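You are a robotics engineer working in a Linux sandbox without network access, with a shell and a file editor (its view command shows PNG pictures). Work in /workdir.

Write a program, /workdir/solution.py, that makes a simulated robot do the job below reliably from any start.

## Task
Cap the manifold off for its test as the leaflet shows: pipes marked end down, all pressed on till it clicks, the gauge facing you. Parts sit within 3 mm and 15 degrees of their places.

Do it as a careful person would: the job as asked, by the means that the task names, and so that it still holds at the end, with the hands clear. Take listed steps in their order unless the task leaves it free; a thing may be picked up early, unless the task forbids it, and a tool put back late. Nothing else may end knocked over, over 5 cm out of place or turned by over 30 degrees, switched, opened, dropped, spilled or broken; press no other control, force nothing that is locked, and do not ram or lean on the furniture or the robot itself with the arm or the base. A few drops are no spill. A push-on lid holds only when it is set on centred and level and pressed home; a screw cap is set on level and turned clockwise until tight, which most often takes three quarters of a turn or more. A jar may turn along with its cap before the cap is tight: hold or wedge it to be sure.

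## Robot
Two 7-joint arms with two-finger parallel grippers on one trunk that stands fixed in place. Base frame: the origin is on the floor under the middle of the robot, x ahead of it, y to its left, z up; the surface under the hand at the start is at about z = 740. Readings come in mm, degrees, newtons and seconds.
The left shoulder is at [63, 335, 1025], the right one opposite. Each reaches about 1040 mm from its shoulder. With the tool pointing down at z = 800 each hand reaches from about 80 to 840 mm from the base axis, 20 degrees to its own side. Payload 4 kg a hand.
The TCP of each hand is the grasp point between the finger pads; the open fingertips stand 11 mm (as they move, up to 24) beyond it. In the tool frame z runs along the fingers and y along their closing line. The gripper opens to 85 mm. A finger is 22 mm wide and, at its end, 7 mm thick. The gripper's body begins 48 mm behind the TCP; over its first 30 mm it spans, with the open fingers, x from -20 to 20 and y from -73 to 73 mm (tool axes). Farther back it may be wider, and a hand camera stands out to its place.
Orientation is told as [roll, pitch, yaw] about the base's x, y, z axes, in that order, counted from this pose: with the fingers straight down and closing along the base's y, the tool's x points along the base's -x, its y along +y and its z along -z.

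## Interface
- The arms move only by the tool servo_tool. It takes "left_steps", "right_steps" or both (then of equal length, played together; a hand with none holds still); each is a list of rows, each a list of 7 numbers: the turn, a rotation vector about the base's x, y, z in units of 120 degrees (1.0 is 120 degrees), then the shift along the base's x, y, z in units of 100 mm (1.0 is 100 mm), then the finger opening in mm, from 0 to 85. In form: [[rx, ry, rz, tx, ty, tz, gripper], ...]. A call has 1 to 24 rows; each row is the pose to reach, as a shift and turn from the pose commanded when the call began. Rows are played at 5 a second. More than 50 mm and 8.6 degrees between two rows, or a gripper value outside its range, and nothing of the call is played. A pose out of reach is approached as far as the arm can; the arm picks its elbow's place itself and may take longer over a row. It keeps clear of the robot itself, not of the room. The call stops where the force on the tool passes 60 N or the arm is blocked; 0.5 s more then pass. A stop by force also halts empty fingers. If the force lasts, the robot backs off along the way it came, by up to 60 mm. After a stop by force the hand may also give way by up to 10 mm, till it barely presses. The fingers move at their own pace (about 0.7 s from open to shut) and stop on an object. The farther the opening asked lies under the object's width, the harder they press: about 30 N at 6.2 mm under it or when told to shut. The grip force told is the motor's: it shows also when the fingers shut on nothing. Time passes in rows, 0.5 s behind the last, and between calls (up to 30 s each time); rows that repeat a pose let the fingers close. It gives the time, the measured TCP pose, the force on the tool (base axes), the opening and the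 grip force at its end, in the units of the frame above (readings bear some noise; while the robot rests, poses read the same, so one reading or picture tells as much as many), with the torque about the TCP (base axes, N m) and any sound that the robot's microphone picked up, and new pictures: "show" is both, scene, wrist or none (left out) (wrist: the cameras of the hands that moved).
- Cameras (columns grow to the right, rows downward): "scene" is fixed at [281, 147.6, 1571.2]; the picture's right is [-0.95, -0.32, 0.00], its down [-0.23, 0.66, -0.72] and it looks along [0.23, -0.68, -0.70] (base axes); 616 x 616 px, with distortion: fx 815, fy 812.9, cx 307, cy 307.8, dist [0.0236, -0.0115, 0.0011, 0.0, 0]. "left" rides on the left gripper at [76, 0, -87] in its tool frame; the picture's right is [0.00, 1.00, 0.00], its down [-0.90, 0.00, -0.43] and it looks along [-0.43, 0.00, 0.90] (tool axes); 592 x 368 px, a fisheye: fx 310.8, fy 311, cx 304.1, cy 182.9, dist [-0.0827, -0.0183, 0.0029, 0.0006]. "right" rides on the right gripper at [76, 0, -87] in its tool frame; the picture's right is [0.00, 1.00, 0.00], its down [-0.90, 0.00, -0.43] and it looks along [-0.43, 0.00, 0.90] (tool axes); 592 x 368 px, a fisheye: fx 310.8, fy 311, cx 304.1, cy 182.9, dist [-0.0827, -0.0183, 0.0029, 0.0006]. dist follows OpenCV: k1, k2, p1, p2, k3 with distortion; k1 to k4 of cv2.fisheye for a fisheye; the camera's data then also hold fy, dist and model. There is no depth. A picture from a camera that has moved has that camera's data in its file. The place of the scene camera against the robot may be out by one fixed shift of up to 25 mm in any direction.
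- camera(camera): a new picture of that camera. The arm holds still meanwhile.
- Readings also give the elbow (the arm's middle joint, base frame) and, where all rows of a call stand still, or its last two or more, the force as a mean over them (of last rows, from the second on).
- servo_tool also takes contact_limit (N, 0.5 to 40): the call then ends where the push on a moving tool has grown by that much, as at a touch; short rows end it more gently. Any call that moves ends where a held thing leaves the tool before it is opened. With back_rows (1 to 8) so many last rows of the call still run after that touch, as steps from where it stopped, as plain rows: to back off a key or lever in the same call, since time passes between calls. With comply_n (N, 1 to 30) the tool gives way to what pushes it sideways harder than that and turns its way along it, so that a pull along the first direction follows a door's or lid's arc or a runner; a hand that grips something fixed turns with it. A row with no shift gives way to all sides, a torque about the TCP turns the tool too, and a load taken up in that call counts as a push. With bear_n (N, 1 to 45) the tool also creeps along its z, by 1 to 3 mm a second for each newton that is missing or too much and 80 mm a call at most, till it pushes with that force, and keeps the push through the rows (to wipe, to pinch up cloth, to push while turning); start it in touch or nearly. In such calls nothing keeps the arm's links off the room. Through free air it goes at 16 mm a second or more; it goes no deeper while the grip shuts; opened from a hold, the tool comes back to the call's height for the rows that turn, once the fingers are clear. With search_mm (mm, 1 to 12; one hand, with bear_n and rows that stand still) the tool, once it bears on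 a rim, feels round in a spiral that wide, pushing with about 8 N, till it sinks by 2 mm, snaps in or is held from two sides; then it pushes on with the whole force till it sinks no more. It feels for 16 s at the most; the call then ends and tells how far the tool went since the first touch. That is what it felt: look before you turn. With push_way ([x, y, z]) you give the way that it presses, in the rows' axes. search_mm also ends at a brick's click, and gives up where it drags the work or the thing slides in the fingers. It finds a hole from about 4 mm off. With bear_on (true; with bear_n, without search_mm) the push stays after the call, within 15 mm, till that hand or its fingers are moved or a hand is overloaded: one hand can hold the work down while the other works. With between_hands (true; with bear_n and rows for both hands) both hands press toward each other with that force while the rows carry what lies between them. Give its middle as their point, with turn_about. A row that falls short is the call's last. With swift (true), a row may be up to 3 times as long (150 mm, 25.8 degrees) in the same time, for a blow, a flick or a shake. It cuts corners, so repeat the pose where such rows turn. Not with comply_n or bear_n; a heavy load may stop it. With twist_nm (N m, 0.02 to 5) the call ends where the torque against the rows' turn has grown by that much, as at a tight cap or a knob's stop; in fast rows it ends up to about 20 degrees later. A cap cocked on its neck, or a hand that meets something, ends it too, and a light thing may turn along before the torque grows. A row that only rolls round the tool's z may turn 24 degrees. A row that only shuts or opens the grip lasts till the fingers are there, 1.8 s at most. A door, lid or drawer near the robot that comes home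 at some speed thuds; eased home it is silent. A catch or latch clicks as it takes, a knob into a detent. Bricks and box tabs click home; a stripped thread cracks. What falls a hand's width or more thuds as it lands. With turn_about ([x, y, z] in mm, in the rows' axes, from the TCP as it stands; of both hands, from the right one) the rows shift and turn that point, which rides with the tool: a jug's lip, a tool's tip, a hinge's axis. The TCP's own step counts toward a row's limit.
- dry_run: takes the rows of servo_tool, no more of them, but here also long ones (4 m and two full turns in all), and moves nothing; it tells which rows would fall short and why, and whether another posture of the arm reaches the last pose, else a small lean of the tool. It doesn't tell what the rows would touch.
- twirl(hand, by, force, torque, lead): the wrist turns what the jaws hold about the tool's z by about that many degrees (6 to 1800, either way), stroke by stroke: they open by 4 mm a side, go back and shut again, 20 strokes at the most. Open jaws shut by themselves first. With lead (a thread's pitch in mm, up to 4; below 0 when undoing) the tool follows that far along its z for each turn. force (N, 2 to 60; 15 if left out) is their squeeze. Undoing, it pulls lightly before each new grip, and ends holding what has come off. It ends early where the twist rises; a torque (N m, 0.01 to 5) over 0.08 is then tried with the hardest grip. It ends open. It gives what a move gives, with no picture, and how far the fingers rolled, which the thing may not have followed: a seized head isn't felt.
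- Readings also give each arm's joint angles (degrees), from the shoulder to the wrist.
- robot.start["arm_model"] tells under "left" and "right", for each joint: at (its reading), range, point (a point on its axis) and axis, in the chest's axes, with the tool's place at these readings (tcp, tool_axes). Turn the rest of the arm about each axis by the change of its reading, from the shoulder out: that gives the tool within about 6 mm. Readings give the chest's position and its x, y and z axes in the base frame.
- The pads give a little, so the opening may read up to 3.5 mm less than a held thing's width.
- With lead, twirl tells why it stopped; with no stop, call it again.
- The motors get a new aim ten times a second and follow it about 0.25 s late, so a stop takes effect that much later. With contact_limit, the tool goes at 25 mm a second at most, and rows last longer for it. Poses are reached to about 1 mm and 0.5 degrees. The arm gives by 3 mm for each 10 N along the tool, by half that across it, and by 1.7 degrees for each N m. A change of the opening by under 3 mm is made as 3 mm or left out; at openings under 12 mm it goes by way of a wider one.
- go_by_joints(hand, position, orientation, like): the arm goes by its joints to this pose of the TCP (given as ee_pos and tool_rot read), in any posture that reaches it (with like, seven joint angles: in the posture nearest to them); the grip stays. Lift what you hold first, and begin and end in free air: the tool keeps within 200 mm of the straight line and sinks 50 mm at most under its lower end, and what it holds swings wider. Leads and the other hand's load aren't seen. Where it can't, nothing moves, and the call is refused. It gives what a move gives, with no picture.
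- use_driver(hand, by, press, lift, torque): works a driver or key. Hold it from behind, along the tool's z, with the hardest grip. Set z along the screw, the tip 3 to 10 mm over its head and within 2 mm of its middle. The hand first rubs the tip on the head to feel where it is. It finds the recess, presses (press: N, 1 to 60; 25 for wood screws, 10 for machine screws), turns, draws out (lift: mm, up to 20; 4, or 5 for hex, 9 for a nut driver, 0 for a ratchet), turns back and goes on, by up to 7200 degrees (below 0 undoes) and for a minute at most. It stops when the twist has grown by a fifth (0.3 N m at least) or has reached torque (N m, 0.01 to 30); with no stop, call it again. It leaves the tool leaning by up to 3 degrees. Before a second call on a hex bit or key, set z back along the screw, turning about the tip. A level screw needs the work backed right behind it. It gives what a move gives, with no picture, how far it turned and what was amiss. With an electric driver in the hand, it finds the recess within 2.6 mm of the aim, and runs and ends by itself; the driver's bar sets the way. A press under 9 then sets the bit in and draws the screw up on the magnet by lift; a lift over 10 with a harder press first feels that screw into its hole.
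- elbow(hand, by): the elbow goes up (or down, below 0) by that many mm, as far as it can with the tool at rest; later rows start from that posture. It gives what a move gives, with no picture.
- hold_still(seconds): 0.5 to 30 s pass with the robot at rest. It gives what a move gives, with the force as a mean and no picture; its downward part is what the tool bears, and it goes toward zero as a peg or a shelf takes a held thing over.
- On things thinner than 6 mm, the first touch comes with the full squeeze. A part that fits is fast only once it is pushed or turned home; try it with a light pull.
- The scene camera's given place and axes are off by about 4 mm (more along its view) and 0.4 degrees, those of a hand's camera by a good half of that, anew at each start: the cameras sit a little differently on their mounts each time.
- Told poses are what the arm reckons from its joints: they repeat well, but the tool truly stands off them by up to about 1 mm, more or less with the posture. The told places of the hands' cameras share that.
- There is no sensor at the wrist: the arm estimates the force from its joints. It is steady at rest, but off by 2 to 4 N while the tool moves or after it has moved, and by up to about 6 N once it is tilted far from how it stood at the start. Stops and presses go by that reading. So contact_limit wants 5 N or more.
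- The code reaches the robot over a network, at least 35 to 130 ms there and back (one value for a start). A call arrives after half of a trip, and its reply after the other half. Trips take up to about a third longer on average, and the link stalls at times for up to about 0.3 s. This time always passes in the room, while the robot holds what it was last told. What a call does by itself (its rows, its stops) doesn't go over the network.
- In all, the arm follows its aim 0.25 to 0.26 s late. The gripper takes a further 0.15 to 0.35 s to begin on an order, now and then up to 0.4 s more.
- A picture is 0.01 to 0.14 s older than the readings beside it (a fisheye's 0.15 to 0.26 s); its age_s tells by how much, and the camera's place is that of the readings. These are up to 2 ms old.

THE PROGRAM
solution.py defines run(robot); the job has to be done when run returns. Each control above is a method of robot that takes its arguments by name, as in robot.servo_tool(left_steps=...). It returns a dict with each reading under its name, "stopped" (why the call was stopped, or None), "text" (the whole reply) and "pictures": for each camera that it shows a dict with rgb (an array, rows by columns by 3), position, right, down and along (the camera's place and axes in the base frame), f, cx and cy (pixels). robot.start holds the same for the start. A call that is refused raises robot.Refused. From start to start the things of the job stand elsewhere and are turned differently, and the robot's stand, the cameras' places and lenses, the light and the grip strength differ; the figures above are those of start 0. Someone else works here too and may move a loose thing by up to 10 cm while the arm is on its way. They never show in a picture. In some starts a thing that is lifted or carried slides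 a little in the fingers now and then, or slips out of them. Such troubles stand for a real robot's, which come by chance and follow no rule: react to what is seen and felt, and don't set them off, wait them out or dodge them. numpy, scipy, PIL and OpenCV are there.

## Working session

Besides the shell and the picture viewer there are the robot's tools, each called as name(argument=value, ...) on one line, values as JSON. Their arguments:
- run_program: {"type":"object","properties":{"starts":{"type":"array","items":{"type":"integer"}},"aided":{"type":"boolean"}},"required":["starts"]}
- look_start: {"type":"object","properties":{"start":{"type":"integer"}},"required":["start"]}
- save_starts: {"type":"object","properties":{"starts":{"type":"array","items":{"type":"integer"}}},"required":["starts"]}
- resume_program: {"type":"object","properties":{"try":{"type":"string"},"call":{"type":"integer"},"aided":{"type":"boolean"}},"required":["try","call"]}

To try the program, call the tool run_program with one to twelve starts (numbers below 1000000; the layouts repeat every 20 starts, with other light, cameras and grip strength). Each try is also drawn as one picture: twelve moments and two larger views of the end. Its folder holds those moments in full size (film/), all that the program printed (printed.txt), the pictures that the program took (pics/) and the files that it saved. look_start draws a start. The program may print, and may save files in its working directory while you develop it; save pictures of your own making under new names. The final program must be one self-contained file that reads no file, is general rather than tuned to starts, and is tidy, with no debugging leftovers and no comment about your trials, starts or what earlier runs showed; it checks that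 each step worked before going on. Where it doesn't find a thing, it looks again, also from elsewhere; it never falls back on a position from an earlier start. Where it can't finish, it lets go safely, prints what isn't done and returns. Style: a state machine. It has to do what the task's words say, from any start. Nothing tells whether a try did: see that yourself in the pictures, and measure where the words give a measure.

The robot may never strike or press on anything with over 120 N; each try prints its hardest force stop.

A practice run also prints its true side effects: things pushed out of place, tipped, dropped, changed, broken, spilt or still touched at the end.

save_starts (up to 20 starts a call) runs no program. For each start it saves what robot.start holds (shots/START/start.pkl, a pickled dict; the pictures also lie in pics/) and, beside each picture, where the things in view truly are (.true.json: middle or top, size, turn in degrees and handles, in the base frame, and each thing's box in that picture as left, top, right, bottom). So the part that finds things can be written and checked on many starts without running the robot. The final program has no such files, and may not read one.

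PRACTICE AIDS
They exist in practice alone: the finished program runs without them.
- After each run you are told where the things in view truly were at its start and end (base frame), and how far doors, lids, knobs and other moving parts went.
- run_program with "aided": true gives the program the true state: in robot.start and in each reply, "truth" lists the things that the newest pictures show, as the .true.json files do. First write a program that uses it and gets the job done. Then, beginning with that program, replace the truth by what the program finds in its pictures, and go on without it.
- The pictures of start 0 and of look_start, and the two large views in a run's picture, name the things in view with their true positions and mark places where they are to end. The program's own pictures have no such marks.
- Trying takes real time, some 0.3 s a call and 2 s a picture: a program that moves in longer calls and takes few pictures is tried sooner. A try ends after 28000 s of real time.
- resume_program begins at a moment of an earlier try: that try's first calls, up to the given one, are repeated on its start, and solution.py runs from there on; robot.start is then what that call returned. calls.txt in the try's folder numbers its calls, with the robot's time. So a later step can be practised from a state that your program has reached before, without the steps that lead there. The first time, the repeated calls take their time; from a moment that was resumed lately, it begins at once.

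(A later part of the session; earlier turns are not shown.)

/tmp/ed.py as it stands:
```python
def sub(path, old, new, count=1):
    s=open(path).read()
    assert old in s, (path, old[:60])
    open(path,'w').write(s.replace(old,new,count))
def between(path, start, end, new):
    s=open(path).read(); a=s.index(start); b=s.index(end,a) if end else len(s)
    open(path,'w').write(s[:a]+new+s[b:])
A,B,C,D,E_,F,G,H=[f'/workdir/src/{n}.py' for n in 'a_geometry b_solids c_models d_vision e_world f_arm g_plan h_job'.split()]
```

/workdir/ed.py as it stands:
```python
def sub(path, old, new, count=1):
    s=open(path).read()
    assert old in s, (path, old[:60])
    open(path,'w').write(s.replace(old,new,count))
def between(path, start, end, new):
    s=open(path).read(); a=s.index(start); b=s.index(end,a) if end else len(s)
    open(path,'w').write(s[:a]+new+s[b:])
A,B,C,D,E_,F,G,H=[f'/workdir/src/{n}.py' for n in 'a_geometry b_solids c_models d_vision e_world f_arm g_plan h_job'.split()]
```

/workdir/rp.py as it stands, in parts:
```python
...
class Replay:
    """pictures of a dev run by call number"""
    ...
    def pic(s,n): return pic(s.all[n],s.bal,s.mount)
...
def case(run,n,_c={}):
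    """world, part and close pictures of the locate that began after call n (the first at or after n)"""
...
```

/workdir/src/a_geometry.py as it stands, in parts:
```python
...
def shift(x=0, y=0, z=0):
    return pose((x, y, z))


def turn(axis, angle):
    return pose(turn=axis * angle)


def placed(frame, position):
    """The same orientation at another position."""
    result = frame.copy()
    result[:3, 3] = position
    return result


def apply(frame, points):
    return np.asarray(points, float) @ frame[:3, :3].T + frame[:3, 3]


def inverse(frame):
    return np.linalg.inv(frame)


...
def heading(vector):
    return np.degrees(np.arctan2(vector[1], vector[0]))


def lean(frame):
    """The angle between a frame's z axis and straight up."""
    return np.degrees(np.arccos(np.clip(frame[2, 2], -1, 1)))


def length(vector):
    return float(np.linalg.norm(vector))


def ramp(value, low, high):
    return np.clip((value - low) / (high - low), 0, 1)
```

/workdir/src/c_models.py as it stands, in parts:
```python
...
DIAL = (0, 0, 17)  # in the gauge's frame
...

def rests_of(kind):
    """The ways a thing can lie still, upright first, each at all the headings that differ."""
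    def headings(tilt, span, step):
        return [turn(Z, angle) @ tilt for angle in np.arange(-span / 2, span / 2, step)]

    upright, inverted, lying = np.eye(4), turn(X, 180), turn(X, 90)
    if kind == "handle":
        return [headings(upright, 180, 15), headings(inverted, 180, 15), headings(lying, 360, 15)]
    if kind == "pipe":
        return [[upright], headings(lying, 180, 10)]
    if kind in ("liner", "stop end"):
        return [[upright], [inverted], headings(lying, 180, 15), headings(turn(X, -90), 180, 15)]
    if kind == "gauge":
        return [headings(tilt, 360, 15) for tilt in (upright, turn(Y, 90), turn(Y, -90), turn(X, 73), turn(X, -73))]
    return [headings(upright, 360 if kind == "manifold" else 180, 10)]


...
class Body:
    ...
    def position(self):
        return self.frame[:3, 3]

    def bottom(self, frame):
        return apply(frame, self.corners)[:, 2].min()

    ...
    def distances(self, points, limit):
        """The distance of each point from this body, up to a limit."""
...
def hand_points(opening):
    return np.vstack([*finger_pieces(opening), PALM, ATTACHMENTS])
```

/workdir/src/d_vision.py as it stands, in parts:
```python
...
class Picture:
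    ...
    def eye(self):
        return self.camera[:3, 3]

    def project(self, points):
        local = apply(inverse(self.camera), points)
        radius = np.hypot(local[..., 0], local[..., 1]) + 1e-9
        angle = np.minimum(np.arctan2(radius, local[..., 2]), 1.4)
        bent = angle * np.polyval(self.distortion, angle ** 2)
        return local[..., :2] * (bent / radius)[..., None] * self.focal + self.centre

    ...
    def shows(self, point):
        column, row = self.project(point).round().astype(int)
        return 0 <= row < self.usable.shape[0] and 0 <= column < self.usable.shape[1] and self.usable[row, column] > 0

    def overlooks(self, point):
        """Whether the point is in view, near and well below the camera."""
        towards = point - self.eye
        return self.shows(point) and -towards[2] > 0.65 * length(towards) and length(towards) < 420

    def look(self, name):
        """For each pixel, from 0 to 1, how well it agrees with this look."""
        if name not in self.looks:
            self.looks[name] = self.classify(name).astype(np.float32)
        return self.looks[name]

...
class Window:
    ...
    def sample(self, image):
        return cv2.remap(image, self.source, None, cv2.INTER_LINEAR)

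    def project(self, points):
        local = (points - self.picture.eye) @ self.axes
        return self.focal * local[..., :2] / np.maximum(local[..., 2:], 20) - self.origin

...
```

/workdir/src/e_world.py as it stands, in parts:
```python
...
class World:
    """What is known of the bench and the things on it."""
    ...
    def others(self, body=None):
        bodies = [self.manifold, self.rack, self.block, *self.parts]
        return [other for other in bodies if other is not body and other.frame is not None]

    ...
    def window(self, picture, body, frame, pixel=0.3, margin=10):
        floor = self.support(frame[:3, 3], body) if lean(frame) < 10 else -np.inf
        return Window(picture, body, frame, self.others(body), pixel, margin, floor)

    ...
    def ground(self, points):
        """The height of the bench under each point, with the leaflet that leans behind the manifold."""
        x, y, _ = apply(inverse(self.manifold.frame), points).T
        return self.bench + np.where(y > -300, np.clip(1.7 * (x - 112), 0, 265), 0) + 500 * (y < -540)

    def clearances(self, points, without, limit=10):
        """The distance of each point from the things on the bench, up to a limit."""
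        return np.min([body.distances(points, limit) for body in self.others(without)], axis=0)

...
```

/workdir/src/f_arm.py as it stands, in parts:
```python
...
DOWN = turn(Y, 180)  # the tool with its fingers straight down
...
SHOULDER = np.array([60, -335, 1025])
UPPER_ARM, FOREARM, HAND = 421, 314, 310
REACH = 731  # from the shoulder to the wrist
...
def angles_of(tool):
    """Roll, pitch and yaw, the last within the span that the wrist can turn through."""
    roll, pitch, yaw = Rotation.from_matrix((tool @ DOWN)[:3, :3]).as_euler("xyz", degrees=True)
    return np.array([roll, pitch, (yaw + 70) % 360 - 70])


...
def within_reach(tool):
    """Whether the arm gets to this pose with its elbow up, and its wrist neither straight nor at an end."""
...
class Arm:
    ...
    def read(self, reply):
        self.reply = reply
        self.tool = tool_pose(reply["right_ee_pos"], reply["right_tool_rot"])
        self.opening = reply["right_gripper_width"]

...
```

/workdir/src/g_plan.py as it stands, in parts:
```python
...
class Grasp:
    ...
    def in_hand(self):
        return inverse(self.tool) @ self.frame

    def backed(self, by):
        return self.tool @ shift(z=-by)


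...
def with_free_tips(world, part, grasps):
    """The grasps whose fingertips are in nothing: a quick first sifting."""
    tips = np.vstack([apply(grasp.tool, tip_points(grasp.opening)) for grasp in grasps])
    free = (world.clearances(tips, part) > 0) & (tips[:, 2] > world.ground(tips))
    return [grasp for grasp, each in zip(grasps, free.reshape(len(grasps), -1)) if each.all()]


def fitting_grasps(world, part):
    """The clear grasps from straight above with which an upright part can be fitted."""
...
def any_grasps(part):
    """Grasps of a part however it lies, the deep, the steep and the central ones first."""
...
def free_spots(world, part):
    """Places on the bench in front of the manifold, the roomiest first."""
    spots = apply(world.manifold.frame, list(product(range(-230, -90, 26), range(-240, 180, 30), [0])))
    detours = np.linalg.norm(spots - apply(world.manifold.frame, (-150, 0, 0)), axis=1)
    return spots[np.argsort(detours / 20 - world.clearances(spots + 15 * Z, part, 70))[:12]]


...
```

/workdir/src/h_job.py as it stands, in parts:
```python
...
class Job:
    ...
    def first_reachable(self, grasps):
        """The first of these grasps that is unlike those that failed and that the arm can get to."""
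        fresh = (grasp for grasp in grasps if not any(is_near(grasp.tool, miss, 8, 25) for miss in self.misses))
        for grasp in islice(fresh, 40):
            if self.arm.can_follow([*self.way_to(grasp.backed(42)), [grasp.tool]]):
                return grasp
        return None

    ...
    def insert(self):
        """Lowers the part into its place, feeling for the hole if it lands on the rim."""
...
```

```bash
cd /workdir; cat > /tmp/e1.py <<'EOF'
from ed import *
between(F,'def within_reach(tool):','def drawn_in','''def within_reach(tool):
    """Whether the arm gets to this pose with its elbow up, and its wrist neither straight nor at an end."""
    wrist = apply(tool, (0, 0, -HAND)) - SHOULDER
    span, bearing = length(wrist), heading(wrist)
    if not 260 < span < REACH:
        return False
    droop = np.arccos((span ** 2 + FOREARM ** 2 - UPPER_ARM ** 2) / (2 * span * FOREARM)) - np.arcsin(wrist[2] / span)
    forearm = turn(Z, bearing) @ turn(Y, 90 + np.degrees(droop))
    swivel, bend, twist = Rotation.from_matrix((forearm.T @ tool)[:3, :3]).as_euler("ZYZ", degrees=True)
    yaw = angles_of(tool)[2] - bearing
    twist = yaw - (twist + yaw + 180) % 360 + 180
    least_bend, least_twist = (12, -20) if lean(tool @ DOWN) < 20 else (28, 8)
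    return abs(swivel) < 100 and least_bend < bend < 110 and least_twist < twist < 348


''')
between(G,'# Where else a part can be held','@dataclass\nclass Grasp','''# Where else a part can be held: the closing line, the width along it and the point between the pads.
HOLDS = {"handle": [(Y, 14, (0, 0, 0)), (X, 41, (0, 0, 3)), (Z, 20, (0, 0, 0)), (Y, 6, (16, 0, 3))],
         "pipe": [(X, 15, (0, 0, along)) for along in (0, 18, -18, 36, -36)],
         "liner": [(X, 11, (0, 0, -4)), (X, 15, (0, 0, 10)), (Z, 23, (0, 0, 0))],
         "stop end": [(X, 26, (0, 0, 0)), (Z, 29, (0, 0, 0))],
         "gauge": [(Y, 49, DIAL), (X, 24, DIAL), ((Y + Z) / 2 ** 0.5, 49, DIAL), ((Y - Z) / 2 ** 0.5, 49, DIAL),
                   (Y, 15, (0, 0, -24)), (X, 15, (0, 0, -24))]}


''')
between(G,'def above_ground','def with_free_tips','''def hand_at(grasp):
    """Points on the hand at a grasp, both open and closed."""
    return apply(grasp.tool, np.vstack([hand_points(grasp.opening), hand_points(round(grasp.width))]))


def room_for(world, part, grasp):
    """How near the open hand comes to other things on its way down to a grasp; below 0 if there is no way."""
    if not (within_reach(grasp.tool) and within_reach(grasp.backed(42))):
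        return -1
    points = hand_at(grasp)
    if (points[:, 2] - world.ground(points)).min() < 1:
        return -1
    room = np.inf
    for back, up in ((0, 0), (10, 0), (20, 0), (30, 0), (42, 0), (42, 25), (42, 50), (42, 80)):
        points = apply(shift(z=up) @ grasp.backed(back), hand_points(grasp.opening))
        room = min(room, world.clearances(points, part).min())
        if room < 0:
            break
    return room


def fits_round(part, grasp):
    """Whether the hand meets the part nowhere but where it is to hold it."""
    points = np.vstack([apply(grasp.backed(back), hand_points(round(grasp.width) + 2)) for back in (0, 3)])
    return part.distances(points, 1).min() > 0


''')
between(G,'def free_spots','def route','''def free_spots(world, part):
    """Places on the bench in front of the manifold, the roomy and near ones first."""
    spots = apply(world.manifold.frame, list(product(range(-230, -90, 26), range(-240, 180, 30), [0])))
    detours = np.linalg.norm(spots - apply(world.manifold.frame, (-130, -30, 0)), axis=1)
    return spots[np.argsort(detours / 10 - world.clearances(spots + 15 * Z, part, 75))[:12]]


def awkwardness(frame):
    """How hard a lying part is to right: the hand leans best across the line from the shoulder."""
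    outward = turn(Z, heading(frame[:3, 3] - SHOULDER))[:3, 0]
    return np.abs(outward @ frame[:3, :3]) @ (0, 1, 2)


def placements(world, part, grasp, rest, drop, spots):
    """The clear ways to set a held part down on one of the spots, resting like this or at most so far above."""
    def holding(frame):
        return Grasp(frame @ inverse(grasp.in_hand), frame, grasp.width, grasp.opening)

    low = holding(placed(rest, -Z * part.bottom(placed(rest, 0))))
    lift = max(1.5 - hand_at(low)[:, 2].min(), 0) if lean(low.tool @ DOWN) < 65 else np.inf
    for spot in spots if lift <= drop else []:
        frames = [shift(*spot + lift * Z) @ turn(Z, angle) @ low.frame for angle in range(0, 360, 20)]
        for place in map(holding, sorted(frames, key=awkwardness)):
            if room_for(world, part, place) > 8:
                yield place


def rests_by_merit(part):
    """How to set a part down, and from how high at most. One that is upside down goes on its side first."""
    rests = [headings[0] for headings in rests_of(part.kind)]
    return [(rest, 3.5 if lean(rest) < 1 else 8) for rest in rests if lean(rest) < 135]


def righting_grasps(world, part):
    """The clear grasps after which a part can be set down in the open, those that right it first."""
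    grasps, spots = with_free_tips(world, part, any_grasps(part)), free_spots(world, part)

    @lru_cache(maxsize=None)
    def room(index):
        return room_for(world, part, grasps[index]) if fits_round(part, grasps[index]) else -1

    for (rest, drop), least in product(rests_by_merit(part), (4, 1.5)):
        for index, grasp in enumerate(grasps):
            leads_there = (rest @ inverse(grasp.in_hand))[2, 2] < -0.42
            if leads_there and room(index) > least and any(placements(world, part, grasp, rest, drop, spots[:4])):
                yield grasp
    for least in (3, 1.5, 0):
        yield from (grasp for index, grasp in enumerate(grasps) if room(index) > least)


''')
between(H,'        ways = [(rest, 0)','        place = place or','''        ways = (placements(world, part, self.held, *rest, spots) for rest in [*rests_by_merit(part), (self.held.frame, 25)])
        place = self.first_reachable(place for places in ways for place in islice(places, 10))
''')
EOF
python3 /tmp/e1.py
cat > sim.py <<'EOF'
from rp import *
def world(run='015_start0'):
    W=World(); W.manifold.frame=shift(583,-544,740); W.rack.frame=shift(585,-310,740); W.block.frame=shift(585,-765,740)
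    W.parts[0].frame=shift(585,-765,788)
    return W
def play(W,part,log=False):
    out=''
    for i in range(6):
        if any(fitting_grasps(W,part)): return out+'ok'
        g=next(righting_grasps(W,part),None)
        if g is None: return out+'NOGRASP'
        part.frame=None; spots=free_spots(W,part); place=None
        for k,rest in enumerate([*rests_by_merit(part),(g.frame,25)]):
            place=next(placements(W,part,g,*rest,spots),None)
            if place: break
        if place is None: return out+'NOPLACE'
        lift=part.bottom(place.frame)-740
        if log: print('   grasp',angles_of(g.tool).round(),g.width,g.opening,g.in_hand[:3,3].round(),'place',angles_of(place.tool).round(),place.frame[:3,3].round(),round(lift,1),round(lean(place.frame)))
        part.frame=shift(z=-lift)@place.frame; out+=f'{round(lean(part.frame))}({lift:.0f}) '
    return out+'LOOP'
if __name__=='__main__':
    rng=np.random.default_rng(int(sys.argv[1]))
    for kind in sys.argv[3:]:
        W=world(); part=[p for p in W.parts if p.kind==kind][0]
        rests=[h[0] for h in rests_of(kind)]+([turn(X,180)] if kind=='pipe' else [])
        for r in rests[1:]:
            for n in range(int(sys.argv[2])):
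                pos=(rng.uniform(330,520),rng.uniform(-800,-400),0); hd=rng.uniform(0,360)
                part.frame=None; f=placed(turn(Z,hd)@r,pos); part.frame=shift(z=740-part.bottom(f))@f
                t=time.time(); res=play(W,part); print(kind,round(lean(r)),np.round(pos[:2]),round(hd),res,round(time.time()-t,1),flush=True)
EOF
(timeout 500 python3 sim.py 1 6 handle liner pipe > /tmp/s1.txt 2>&1 &) ; timeout 500 python3 sim.py 1 5 "stop end" gauge > /tmp/s2.txt 2>&1; sleep 5; cat /tmp/s1.txt /tmp/s2.txt
```

```text
handle 180 [ 427. -420.] 52 180(0) 90(6) 0(2) ok 0.6
handle 180 [ 510. -675.] 152 180(0) 90(6) 0(2) ok 0.6
handle 180 [ 487. -636.] 198 180(0) 180(0) 180(0) 180(0) 180(0) 180(0) LOOP 1.7
handle 180 [ 335. -499.] 194 90(6) 0(2) ok 0.4
handle 180 [ 393. -485.] 109 90(6) 0(2) ok 0.4
handle 180 [ 416. -746.] 145 180(0) 90(6) 0(2) ok 0.6
handle 90 [ 369. -695.] 270 0(2) ok 0.1
handle 90 [ 383. -606.] 353 0(2) ok 0.1
handle 90 [ 513. -510.] 195 90(0) 0(2) ok 0.3
handle 90 [ 383. -736.] 349 0(2) ok 0.1
handle 90 [ 428. -754.] 224 90(0) 0(2) ok 0.2
handle 90 [ 478. -555.] 330 0(3) ok 0.3
liner 180 [ 338. -589.] 165 90(8) 0(0) ok 1.3
liner 180 [ 342. -543.] 307 90(8) 0(0) ok 1.8
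liner 180 [ 443. -696.] 302 90(8) 0(0) ok 1.6
liner 180 [ 427. -596.] 271 90(8) 0(0) ok 1.2
liner 180 [ 358. -472.] 246 90(8) 0(0) ok 1.4
liner 180 [ 480. -723.] 289 90(8) 0(0) ok 1.0
liner 90 [ 366. -767.] 308 90(0) 0(0) ok 0.8
liner 90 [ 494. -449.] 170 90(0) 0(0) ok 0.8
liner 90 [ 382. -797.] 232 0(0) ok 0.4
liner 90 [ 467. -466.] 101 0(0) ok 0.4
liner 90 [ 371. -544.] 290 90(0) 0(0) ok 0.8
liner 90 [ 513. -740.] 174 90(0) 0(0) ok 0.7
liner 90 [ 500. -631.] 212 0(0) ok 0.3
liner 90 [ 335. -531.] 331 0(0) ok 0.3
stop end 180 [ 427. -420.] 52 90(2) 0(0) ok 0.8
stop end 180 [ 510. -675.] 152 90(1) 0(0) ok 1.3
stop end 180 [ 487. -636.] 198 90(2) 0(0) ok 0.7
stop end 180 [ 335. -499.] 194 90(2) 0(0) ok 0.9
stop end 180 [ 393. -485.] 109 90(2) 0(0) ok 0.7
stop end 90 [ 416. -746.] 145 0(1) ok 0.5
stop end 90 [ 369. -695.] 270 0(1) ok 0.4
stop end 90 [ 383. -606.] 353 0(1) ok 0.3
stop end 90 [ 513. -510.] 195 90(0) 0(0) ok 1.5
stop end 90 [ 383. -736.] 349 0(1) ok 0.5
stop end 90 [ 428. -754.] 224 0(0) ok 0.4
stop end 90 [ 478. -555.] 330 90(0) 0(0) ok 1.0
stop end 90 [ 338. -589.] 165 0(1) ok 0.5
stop end 90 [ 342. -543.] 307 0(0) ok 0.3
stop end 90 [ 443. -696.] 302 0(0) ok 0.2
gauge 90 [ 427. -596.] 271 0(0) ok 0.1
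gauge 90 [ 358. -472.] 246 0(0) ok 0.2
gauge 90 [ 480. -723.] 289 0(0) ok 0.2
gauge 90 [ 366. -767.] 308 0(0) ok 0.2
gauge 90 [ 494. -449.] 170 90(0) 0(0) ok 0.9
gauge 90 [ 382. -797.] 232 0(0) ok 0.1
gauge 90 [ 467. -466.] 101 0(0) ok 0.1
gauge 90 [ 371. -544.] 290 0(0) ok 0.1
gauge 90 [ 513. -740.] 174 0(0) ok 0.2
gauge 90 [ 500. -631.] 212 0(0) ok 0.1
gauge 73 [ 335. -531.] 331 0(0) ok 0.1
gauge 73 [ 487. -446.] 238 0(0) ok 0.1
gauge 73 [ 377. -493.] 76 0(0) ok 0.3
gauge 73 [ 488. -775.] 297 0(0) ok 0.1
gauge 73 [ 361. -650.] 114 0(0) ok 0.1
gauge 73 [ 461. -729.] 143 0(0) ok 0.1
gauge 73 [ 331. -695.] 152 0(0) ok 0.1
gauge 73 [ 350. -547.] 137 0(0) ok 0.1
gauge 73 [ 468. -538.] 155 0(0) ok 0.1
gauge 73 [ 495. -547.] 292 0(0) ok 0.1
```

```bash
cd /workdir; cat > /tmp/s3.py <<'EOF'
import sys; sys.path.insert(0,'/workdir')
from sim import *
W=world(); part=[p for p in W.parts if p.kind=='handle'][0]
f=placed(turn(Z,198)@turn(X,180),(487,-636,0)); part.frame=shift(z=740-part.bottom(f))@f
print(play(W,part,True)); print(heading(part.frame[:3,0]),heading(part.position-SHOULDER))
for hd in range(0,180,10):
    f=placed(turn(Z,hd)@turn(X,180),(440,-580,0)); part.frame=shift(z=740-part.bottom(f))@f
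    print(hd,play(W,part))
EOF
python3 /tmp/s3.py; tail -12 /tmp/s1.txt
```

```text
   grasp [ 0. -0. 18.] 14 26 [ 0.  0. 16.] place [  0.  -0. -22.] [ 457. -574.  750.] 0.0 180
   grasp [ 0. 60. 68.] 41 53 [-5.  0. 19.] place [  0. -30.  50.] [ 457. -574.  753.] 5.9 90
   grasp [  0. -30. 230.] 41 53 [ 1.  0. 22.] place [  0.  60. 240.] [ 457. -574.  752.] 2.5 0
180(0) 90(6) 0(2) ok
149.99999999999997 -31.048576276940757
0 180(0) 180(0) 180(0) 180(0) 180(0) 180(0) LOOP
10 180(0) 90(6) 0(2) ok
20 180(0) 90(6) 0(2) ok
30 180(0) 180(0) 90(6) 0(2) ok
40 180(0) 180(0) 180(0) 180(0) 180(0) 180(0) LOOP
50 180(0) 90(6) 0(2) ok
60 180(0) 90(6) 0(2) ok
70 180(0) 180(0) 90(6) 0(2) ok
80 180(0) 180(0) 180(0) 180(0) 180(0) 180(0) LOOP
90 180(0) 90(6) 0(2) ok
100 180(0) 180(0) 180(0) 180(0) 180(0) 180(0) LOOP
110 180(0) 180(0) 90(6) 0(2) ok
120 180(0) 180(0) 180(0) 180(0) 180(0) 180(0) LOOP
130 180(0) 90(6) 0(2) ok
140 180(0) 180(0) 180(0) 180(0) 180(0) 180(0) LOOP
150 90(6) 0(2) ok
160 90(6) 0(2) ok
170 90(6) 0(2) ok
pipe 90 [ 461. -729.] 143 90(0) 0(0) ok 1.6
pipe 90 [ 331. -695.] 152 0(0) ok 0.7
pipe 90 [ 350. -547.] 137 0(0) ok 0.7
pipe 90 [ 468. -538.] 155 90(0) 0(0) ok 1.6
pipe 90 [ 495. -547.] 292 90(0) 0(0) ok 1.5
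pipe 90 [ 395. -583.] 71 0(0) ok 0.6
pipe 180 [ 519. -703.] 92 90(8) 0(0) ok 2.9
pipe 180 [ 344. -697.] 275 90(8) 0(0) ok 2.9
pipe 180 [ 463. -749.] 135 90(8) 0(0) ok 3.0
pipe 180 [ 410. -534.] 164 90(8) 0(0) ok 3.0
pipe 180 [ 441. -464.] 262 90(8) 0(0) ok 2.8
pipe 180 [ 399. -621.] 132 90(8) 0(0) ok 2.8
```

```bash
cd /workdir; cat > /tmp/e2.py <<'EOF'
from ed import *
sub(G,'(Y, 6, (16, 0, 3))],','(Y, 6, (16, 0, 3)),\n                    (X, 41, (0, 2, 0))],')
sub(G,'for angle in range(0, 360, 20)]','for angle in range(0, 360, 10)]')
sub(B if 'def rests_of' in open(B).read() else C,'''    if kind in ("liner", "stop end"):
        return [[upright], [inverted], headings(lying, 180, 15), headings(turn(X, -90), 180, 15)]
''','''    if kind in ("liner", "stop end"):
        tilt = 85 if kind == "liner" else 90
        return [[upright], [inverted], headings(turn(X, tilt), 180, 15), headings(turn(X, -tilt), 180, 15)]
''')
EOF
python3 /tmp/e2.py; python3 /tmp/s3.py; timeout 500 python3 sim.py 2 8 handle liner
```

```text
   grasp [  0. -30. 108.] 41 53 [-2.  0. 21.] place [  0.  60. 240.] [ 457. -574.  750.] 3.2 90
   grasp [  0. -30. 240.] 41 53 [ 1.  0. 22.] place [ -0.  60. 240.] [ 457. -574.  752.] 2.5 0
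90(3) 0(2) ok
149.99999999999997 -31.048576276940757
0 90(7) 0(2) ok
10 90(7) 0(2) ok
20 90(7) 0(2) ok
30 90(7) 0(2) ok
40 90(3) 0(2) ok
50 90(3) 0(2) ok
60 90(7) 0(2) ok
70 180(0) 90(7) 0(2) ok
80 180(0) 90(7) 0(2) ok
90 180(0) 90(7) 0(2) ok
100 90(8) 0(2) ok
110 90(7) 0(2) ok
120 90(7) 0(2) ok
130 90(7) 0(2) ok
140 90(7) 0(2) ok
150 90(7) 0(2) ok
160 90(7) 0(2) ok
170 90(7) 0(2) ok
handle 180 [ 380. -681.] 293 90(3) 0(2) ok 0.4
handle 180 [ 347. -560.] 262 90(7) 0(2) ok 0.3
handle 180 [ 366. -778.] 99 90(3) 0(2) ok 0.4
handle 180 [ 455. -575.] 54 90(7) 0(2) ok 0.3
handle 180 [ 412. -532.] 152 90(3) 0(2) ok 0.4
handle 180 [ 450. -413.] 246 90(7) 0(2) ok 0.3
handle 180 [ 404. -725.] 125 90(3) 0(2) ok 0.4
handle 180 [ 427. -444.] 279 90(7) 0(2) ok 0.3
handle 90 [ 390. -430.] 170 0(2) ok 0.1
handle 90 [ 462. -757.] 38 90(0) 0(2) ok 0.3
handle 90 [ 368. -446.] 245 0(2) ok 0.1
handle 90 [ 491. -542.] 146 0(2) ok 0.1
handle 90 [ 428. -563.] 310 0(2) ok 0.1
handle 90 [ 413. -443.] 221 0(2) ok 0.1
handle 90 [ 488. -601.] 249 90(0) 0(2) ok 0.4
handle 90 [ 394. -591.] 78 90(0) 0(2) ok 0.3
liner 180 [ 349. -785.] 253 85(7) 0(0) ok 1.4
liner 180 [ 417. -441.] 301 85(7) 0(0) ok 1.4
liner 180 [ 403. -411.] 213 85(7) 0(0) ok 1.5
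liner 180 [ 476. -637.] 71 85(7) 0(0) ok 1.5
liner 180 [ 363. -728.] 217 85(7) 0(0) ok 1.4
liner 180 [ 351. -792.] 300 85(7) 0(0) ok 1.3
liner 180 [ 349. -620.] 176 85(7) 0(0) ok 1.5
liner 180 [ 448. -598.] 337 85(7) 0(0) ok 1.4
liner 85 [ 473. -570.] 222 0(3) ok 0.4
liner 85 [ 426. -414.] 82 0(0) ok 0.3
liner 85 [ 461. -578.] 15 0(0) ok 0.3
liner 85 [ 386. -429.] 282 0(0) ok 0.3
liner 85 [ 332. -681.] 4 0(0) ok 0.3
liner 85 [ 487. -756.] 21 0(0) ok 0.3
liner 85 [ 517. -622.] 115 85(0) 0(0) ok 0.8
liner 85 [ 339. -644.] 132 0(0) ok 0.3
liner 85 [ 429. -797.] 53 0(0) ok 0.3
liner 85 [ 370. -624.] 109 85(0) 0(0) ok 0.7
liner 85 [ 447. -686.] 327 85(0) 0(0) ok 0.7
liner 85 [ 513. -776.] 75 85(0) 0(0) ok 0.8
liner 85 [ 437. -492.] 23 0(3) ok 0.3
liner 85 [ 365. -617.] 241 0(0) ok 0.3
liner 85 [ 502. -453.] 286 0(3) ok 0.4
liner 85 [ 340. -409.] 221 85(0) 0(0) ok 0.7
```

```bash
cd /workdir; cat > /tmp/l1.py <<'EOF'
import sys; sys.path.insert(0,'/workdir')
from rp import *
def true_frame(t):
    c,yaw,tilt=t
    return c,yaw,tilt
out=[]
for run,n in [('016_start1',499),('016_start1',690),('016_start1',841),('016_start3',547),('016_start8',769),('016_start8',940)]:
    W,part,P,tr=case(run,n); print(run,n,part,part.position.round(),tr)
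    kn=[o.position for o in W.others(part) if o.kind==part.kind]
    t=min(tr,key=lambda t:length(np.array(t[0])-part.position))
    row=[]
    for p in P:
        w=W.window(p,part,shift(*t[0]),0.3,24)
        a=np.clip(w.sample(p.rgb),0,255).astype(np.uint8)[:,:,::-1]; m=(w.sample(p.look('white'))*255).astype(np.uint8)
        row+=[cv2.resize(a,(190,190)),cv2.resize(np.dstack([m]*3),(190,190))]
    out.append(np.hstack(row+[np.zeros((190,190,3),np.uint8)]*(8-len(row))))
cv2.imwrite('/workdir/v/l1.png',np.vstack(out))
EOF
python3 /tmp/l1.py
```

```text
016_start1 499 liner [ 575. -401.  770.] [([507.0, -334.0, 757.0], 90.0, 0), ([560.0, -329.0, 759.0], 160.0, 76), ([611.0, -334.0, 757.0], 90.0, 0), ([663.0, -334.0, 757.0], 90.0, 0)]
016_start1 690 liner [ 527. -486.  748.] [([539.0, -486.0, 747.0], 87.0, 85), ([559.0, -329.0, 759.0], 171.0, 73), ([633.0, -598.0, 871.0], 2.0, 0), ([663.0, -334.0, 757.0], 90.0, 0)]
016_start1 841 liner [ 633. -488.  770.] [([542.0, -490.0, 747.0], 75.0, 85), ([559.0, -329.0, 759.0], 171.0, 73), ([633.0, -598.0, 871.0], 2.0, 0), ([634.0, -488.0, 871.0], 92.0, 0)]
016_start3 547 liner [ 584. -448.  770.] [([507.0, -334.0, 757.0], 90.0, 0), ([574.0, -378.0, 749.0], 54.0, 67), ([611.0, -334.0, 757.0], 90.0, 0), ([663.0, -334.0, 757.0], 90.0, 0)]
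016_start8 769 liner [ 632. -599.  770.] [([507.0, -334.0, 757.0], 90.0, 0), ([627.0, -526.0, 753.0], 31.0, 85), ([611.0, -334.0, 757.0], 90.0, 0), ([663.0, -334.0, 757.0], 90.0, 0)]
016_start8 940 liner [ 589. -435.  770.] [([488.0, -384.0, 747.0], -91.0, 85), ([627.0, -526.0, 753.0], 31.0, 85), ([633.0, -543.0, 871.0], 91.0, 0), ([663.0, -334.0, 757.0], 90.0, 0)]
```

View /workdir/v/l1.png

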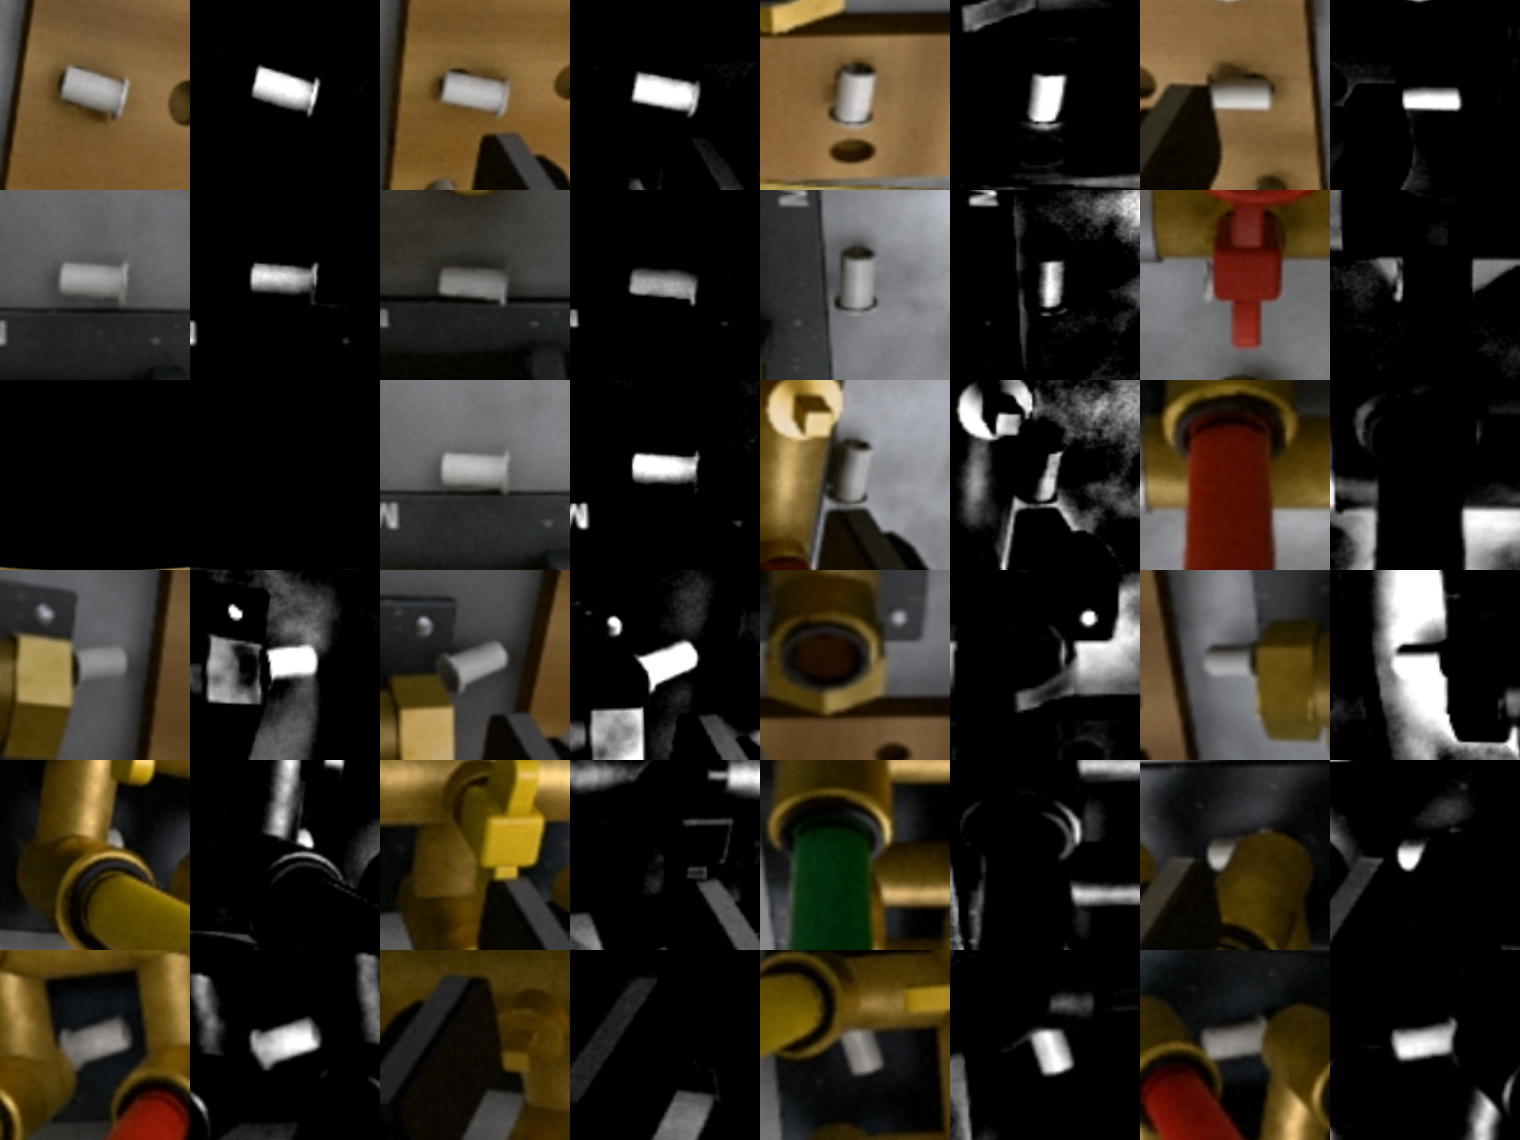

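```bash
cd /workdir; cat > /tmp/l2.py <<'EOF'
import sys; sys.path.insert(0,'/workdir')
from rp import *
def feat(px,b):
    px=px.reshape(-1,3); m=px.mean(1)
    return np.array([m/b,(px[:,0]-px[:,2])/m,(px[:,1]-(px[:,0]+px[:,2])/2)/m]).T
np.set_printoptions(precision=3,suppress=True,linewidth=200)
for run in ['016_start1','016_start3','016_start5','016_start8']:
    R=Replay(run); L=[];Bn=[];U=[]
    for n,st,p in R.shots:
        if p!='liner' or st not in('LOCATE',): continue
        r=R.all[n]; P=None
        for t in r.get('truth') or []:
            if 'liner' in t['name'] and 'centre' in t:
                P=P or R.pic(n)
                c=np.array(t['centre'])
                if t['tilt']>70 and c[2]<749 and c[0]<545 and P.overlooks(c) and length(c-P.eye)<230:
                    u,v=P.project(c+[0,0,4]).round().astype(int); L.append(feat(P.rgb[v-2:v+3,u-2:u+3].mean((0,1)),P.brightness)[0])
                    u,v=P.project(c+[-25,0,-7]).round().astype(int)
                    if P.shows(c+[-25,0,-7]): Bn.append(feat(P.rgb[v-2:v+3,u-2:u+3].mean((0,1)),P.brightness)[0])
                if t['tilt']<3 and P.overlooks(c) and length(c-P.eye)<230 and c[2]<760:
                    u,v=P.project(c+[0,6,11.5]).round().astype(int); U.append(feat(P.rgb[v,u],P.brightness)[0])
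    print(run,R.bal)
    for nm,a in (('lying',L),('bench',Bn),('flange',U)):
        if a: print('  ',nm,len(a),np.percentile(a,[10,30,50,70,90],axis=0).T.round(3).tolist())
EOF
python3 /tmp/l2.py
```

```text
016_start1 (array([1.041, 1.016, 0.94 ]), np.float64(123.66666666666667))
   lying 34 [[0.443, 0.518, 0.845, 1.235, 1.381], [0.016, 0.027, 0.821, 1.79, 1.856], [-0.698, -0.673, -0.312, -0.0, 0.001]]
   bench 34 [[0.446, 0.63, 0.794, 0.92, 1.202], [-0.047, -0.039, -0.003, 0.071, 0.964], [-0.401, -0.005, -0.003, 0.002, 0.034]]
   flange 74 [[1.335, 1.473, 1.528, 1.618, 1.705], [0.012, 0.024, 0.031, 0.044, 0.081], [-0.011, -0.007, -0.004, -0.002, 0.001]]
016_start3 (array([1.019, 1.021, 0.957]), np.float64(81.33333333333333))
   flange 48 [[1.57, 1.67, 1.77, 1.877, 1.961], [0.014, 0.018, 0.026, 0.036, 0.048], [-0.015, -0.01, -0.006, -0.005, -0.001]]
016_start5 (array([1.037, 1.017, 0.943]), np.float64(114.66666666666667))
   lying 6 [[1.901, 1.938, 1.957, 1.964, 2.002], [0.0, 0.001, 0.002, 0.004, 0.006], [-0.004, -0.004, -0.003, -0.003, -0.003]]
   bench 5 [[0.922, 0.976, 0.986, 1.127, 1.32], [-0.061, -0.047, -0.036, -0.034, -0.027], [-0.01, -0.005, -0.004, -0.003, -0.002]]
   flange 22 [[1.734, 1.81, 1.865, 2.01, 2.069], [-0.013, 0.003, 0.017, 0.022, 0.027], [-0.01, -0.008, -0.006, -0.005, -0.001]]
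016_start8 (array([1.008, 1.004, 0.987]), np.float64(103.0))
   lying 5 [[2.165, 2.213, 2.328, 2.339, 2.372], [0.019, 0.036, 0.037, 0.039, 0.044], [-0.005, -0.005, -0.004, -0.002, 0.001]]
   bench 4 [[1.569, 1.608, 1.645, 1.686, 1.743], [-0.027, -0.027, -0.025, -0.023, -0.02], [-0.011, -0.009, -0.008, -0.008, -0.008]]
   flange 40 [[1.981, 2.122, 2.263, 2.306, 2.411], [0.033, 0.047, 0.065, 0.082, 0.11], [-0.008, -0.006, -0.002, 0.0, 0.007]]
```

```bash
cd /workdir; cat > /tmp/l3.py <<'EOF'
import sys; sys.path.insert(0,'/workdir')
from rp import *
def ivory(p):
    rgb=cv2.GaussianBlur(p.rgb,(0,0),0.8); grey=rgb.mean(2)+1
    warm=(rgb[...,0]-rgb[...,2])/grey
    bench=(np.abs(warm)<0.12)&(grey>0.5*p.brightness)&(p.usable>0)
    warm=warm-np.median(warm[bench])
    level=np.median(grey[bench])
    return ramp(warm,0.01,0.045)*ramp(warm,0.4,0.15)*ramp(grey/level,0.5,0.9),warm
out=[]
for run,n in [('016_start1',499),('016_start1',690),('016_start1',841),('016_start3',547),('016_start8',940),('016_start5',500),('016_start14',633),('016_start14',767)]:
    W,part,P,tr=case(run,n); 
    c=min([t[0] for t in tr],key=lambda t:length(np.array(t)-part.position)) if tr else part.position
    row=[]
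    for p in P:
        w=W.window(p,part,shift(*c),0.3,30)
        a=np.clip(w.sample(p.rgb),0,255).astype(np.uint8)[:,:,::-1]; m=(w.sample(ivory(p)[0].astype(np.float32))*255).astype(np.uint8)
        row+=[cv2.resize(a,(170,170)),cv2.resize(np.dstack([m]*3),(170,170))]
    out.append(np.hstack(row+[np.zeros((170,170,3),np.uint8)]*(8-len(row))))
cv2.imwrite('/workdir/v/l1.png',np.vstack(out))
EOF
python3 /tmp/l3.py
```

```text
(no output)
```

View /workdir/v/l1.png

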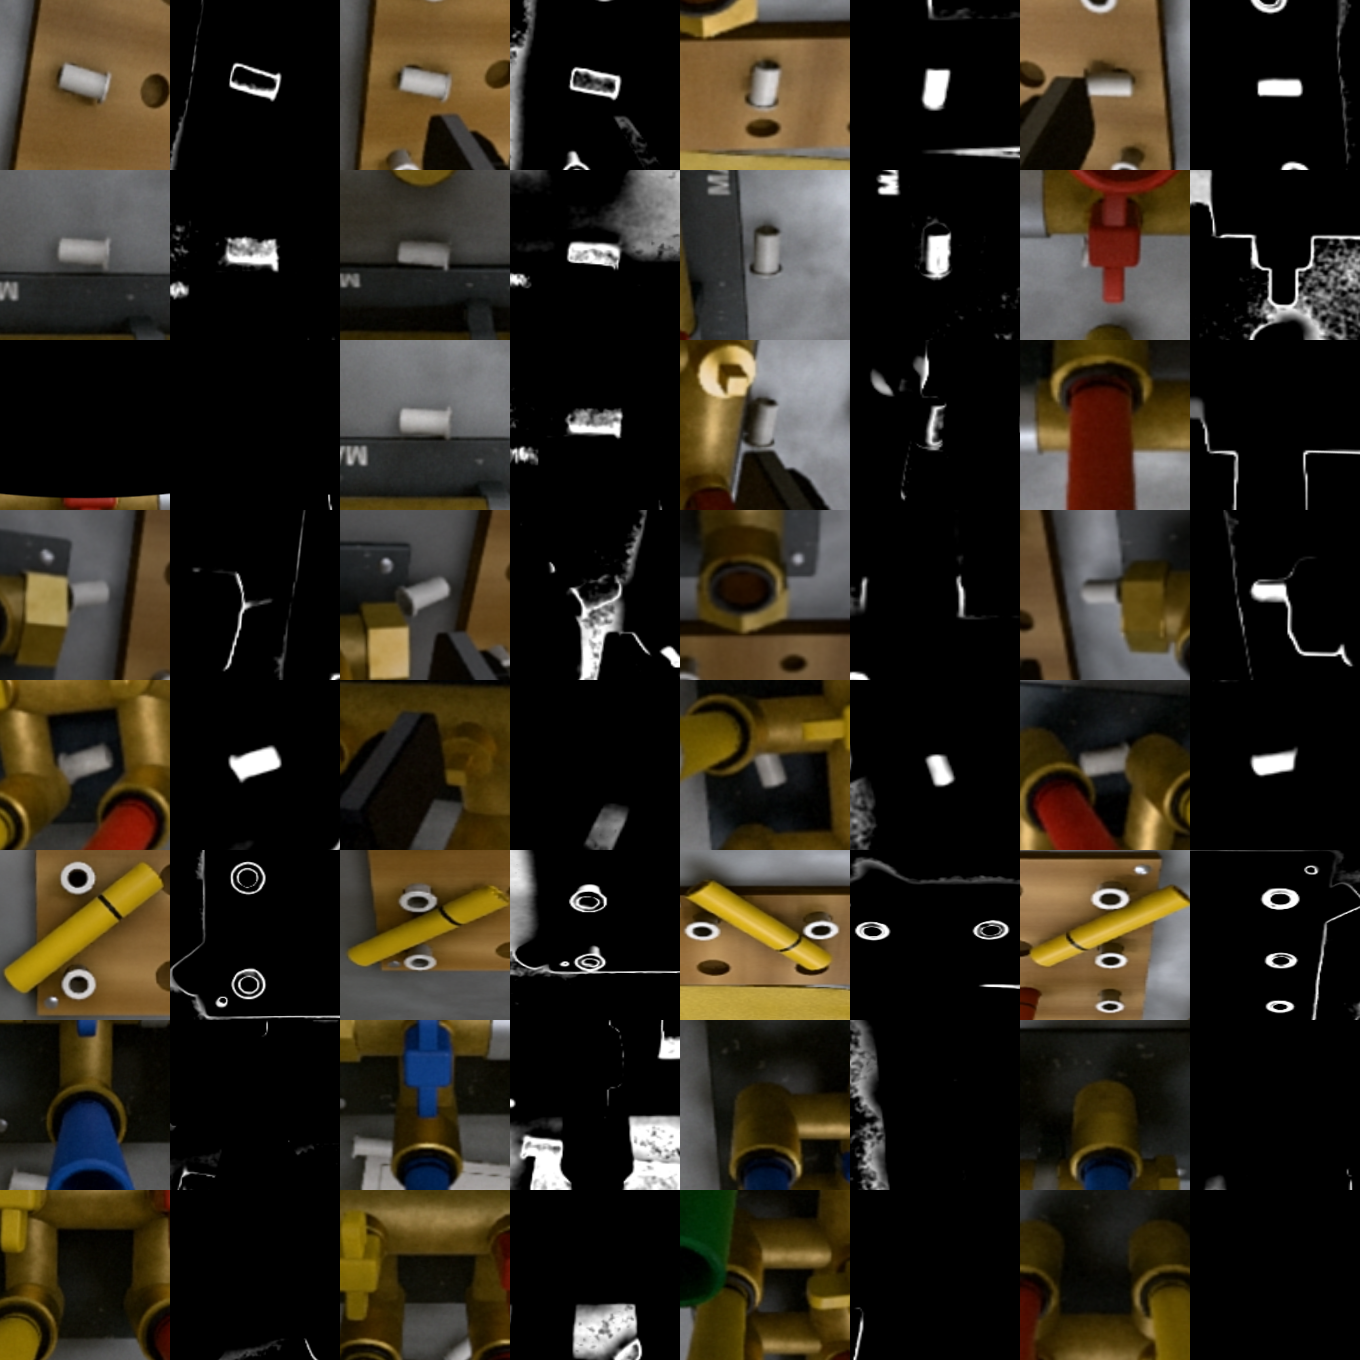

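```bash
cd /workdir; cat > /tmp/l3.py <<'EOF'
import sys; sys.path.insert(0,'/workdir')
from rp import *
def ivory(p):
    high,low=p.rgb.max(2),p.rgb.min(2)
    low=cv2.GaussianBlur(low,(0,0),0.7)
    size=int(10*p.focal[0]/(p.eye[2]-740))*2+1
    disc=cv2.getStructuringElement(cv2.MORPH_ELLIPSE,(size,size))
    around=cv2.morphologyEx(low,cv2.MORPH_OPEN,disc)
    peak=cv2.dilate(low,np.ones((size//2,size//2),np.uint8))
    m=ramp((low-around)/np.maximum(peak-around,0.25*np.maximum(around,p.brightness)),0.15,0.65)
    return m*ramp((high-low)/(high+1),0.45,0.2),0
out=[]
for run,n in [('016_start1',499),('016_start1',690),('016_start1',841),('016_start3',547),('016_start8',940),('016_start5',500),('016_start14',633),('016_start14',767)]:
    W,part,P,tr=case(run,n); 
    c=min([t[0] for t in tr],key=lambda t:length(np.array(t)-part.position)) if tr else part.position
    row=[]
    for p in P:
        w=W.window(p,part,shift(*c),0.3,30)
        a=np.clip(w.sample(p.rgb),0,255).astype(np.uint8)[:,:,::-1]; m=(w.sample(ivory(p)[0].astype(np.float32))*255).astype(np.uint8)
        row+=[cv2.resize(a,(170,170)),cv2.resize(np.dstack([m]*3),(170,170))]
    out.append(np.hstack(row+[np.zeros((170,170,3),np.uint8)]*(8-len(row))))
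cv2.imwrite('/workdir/v/l1.png',np.vstack(out))
EOF
python3 /tmp/l3.py
```

```text
(no output)
```

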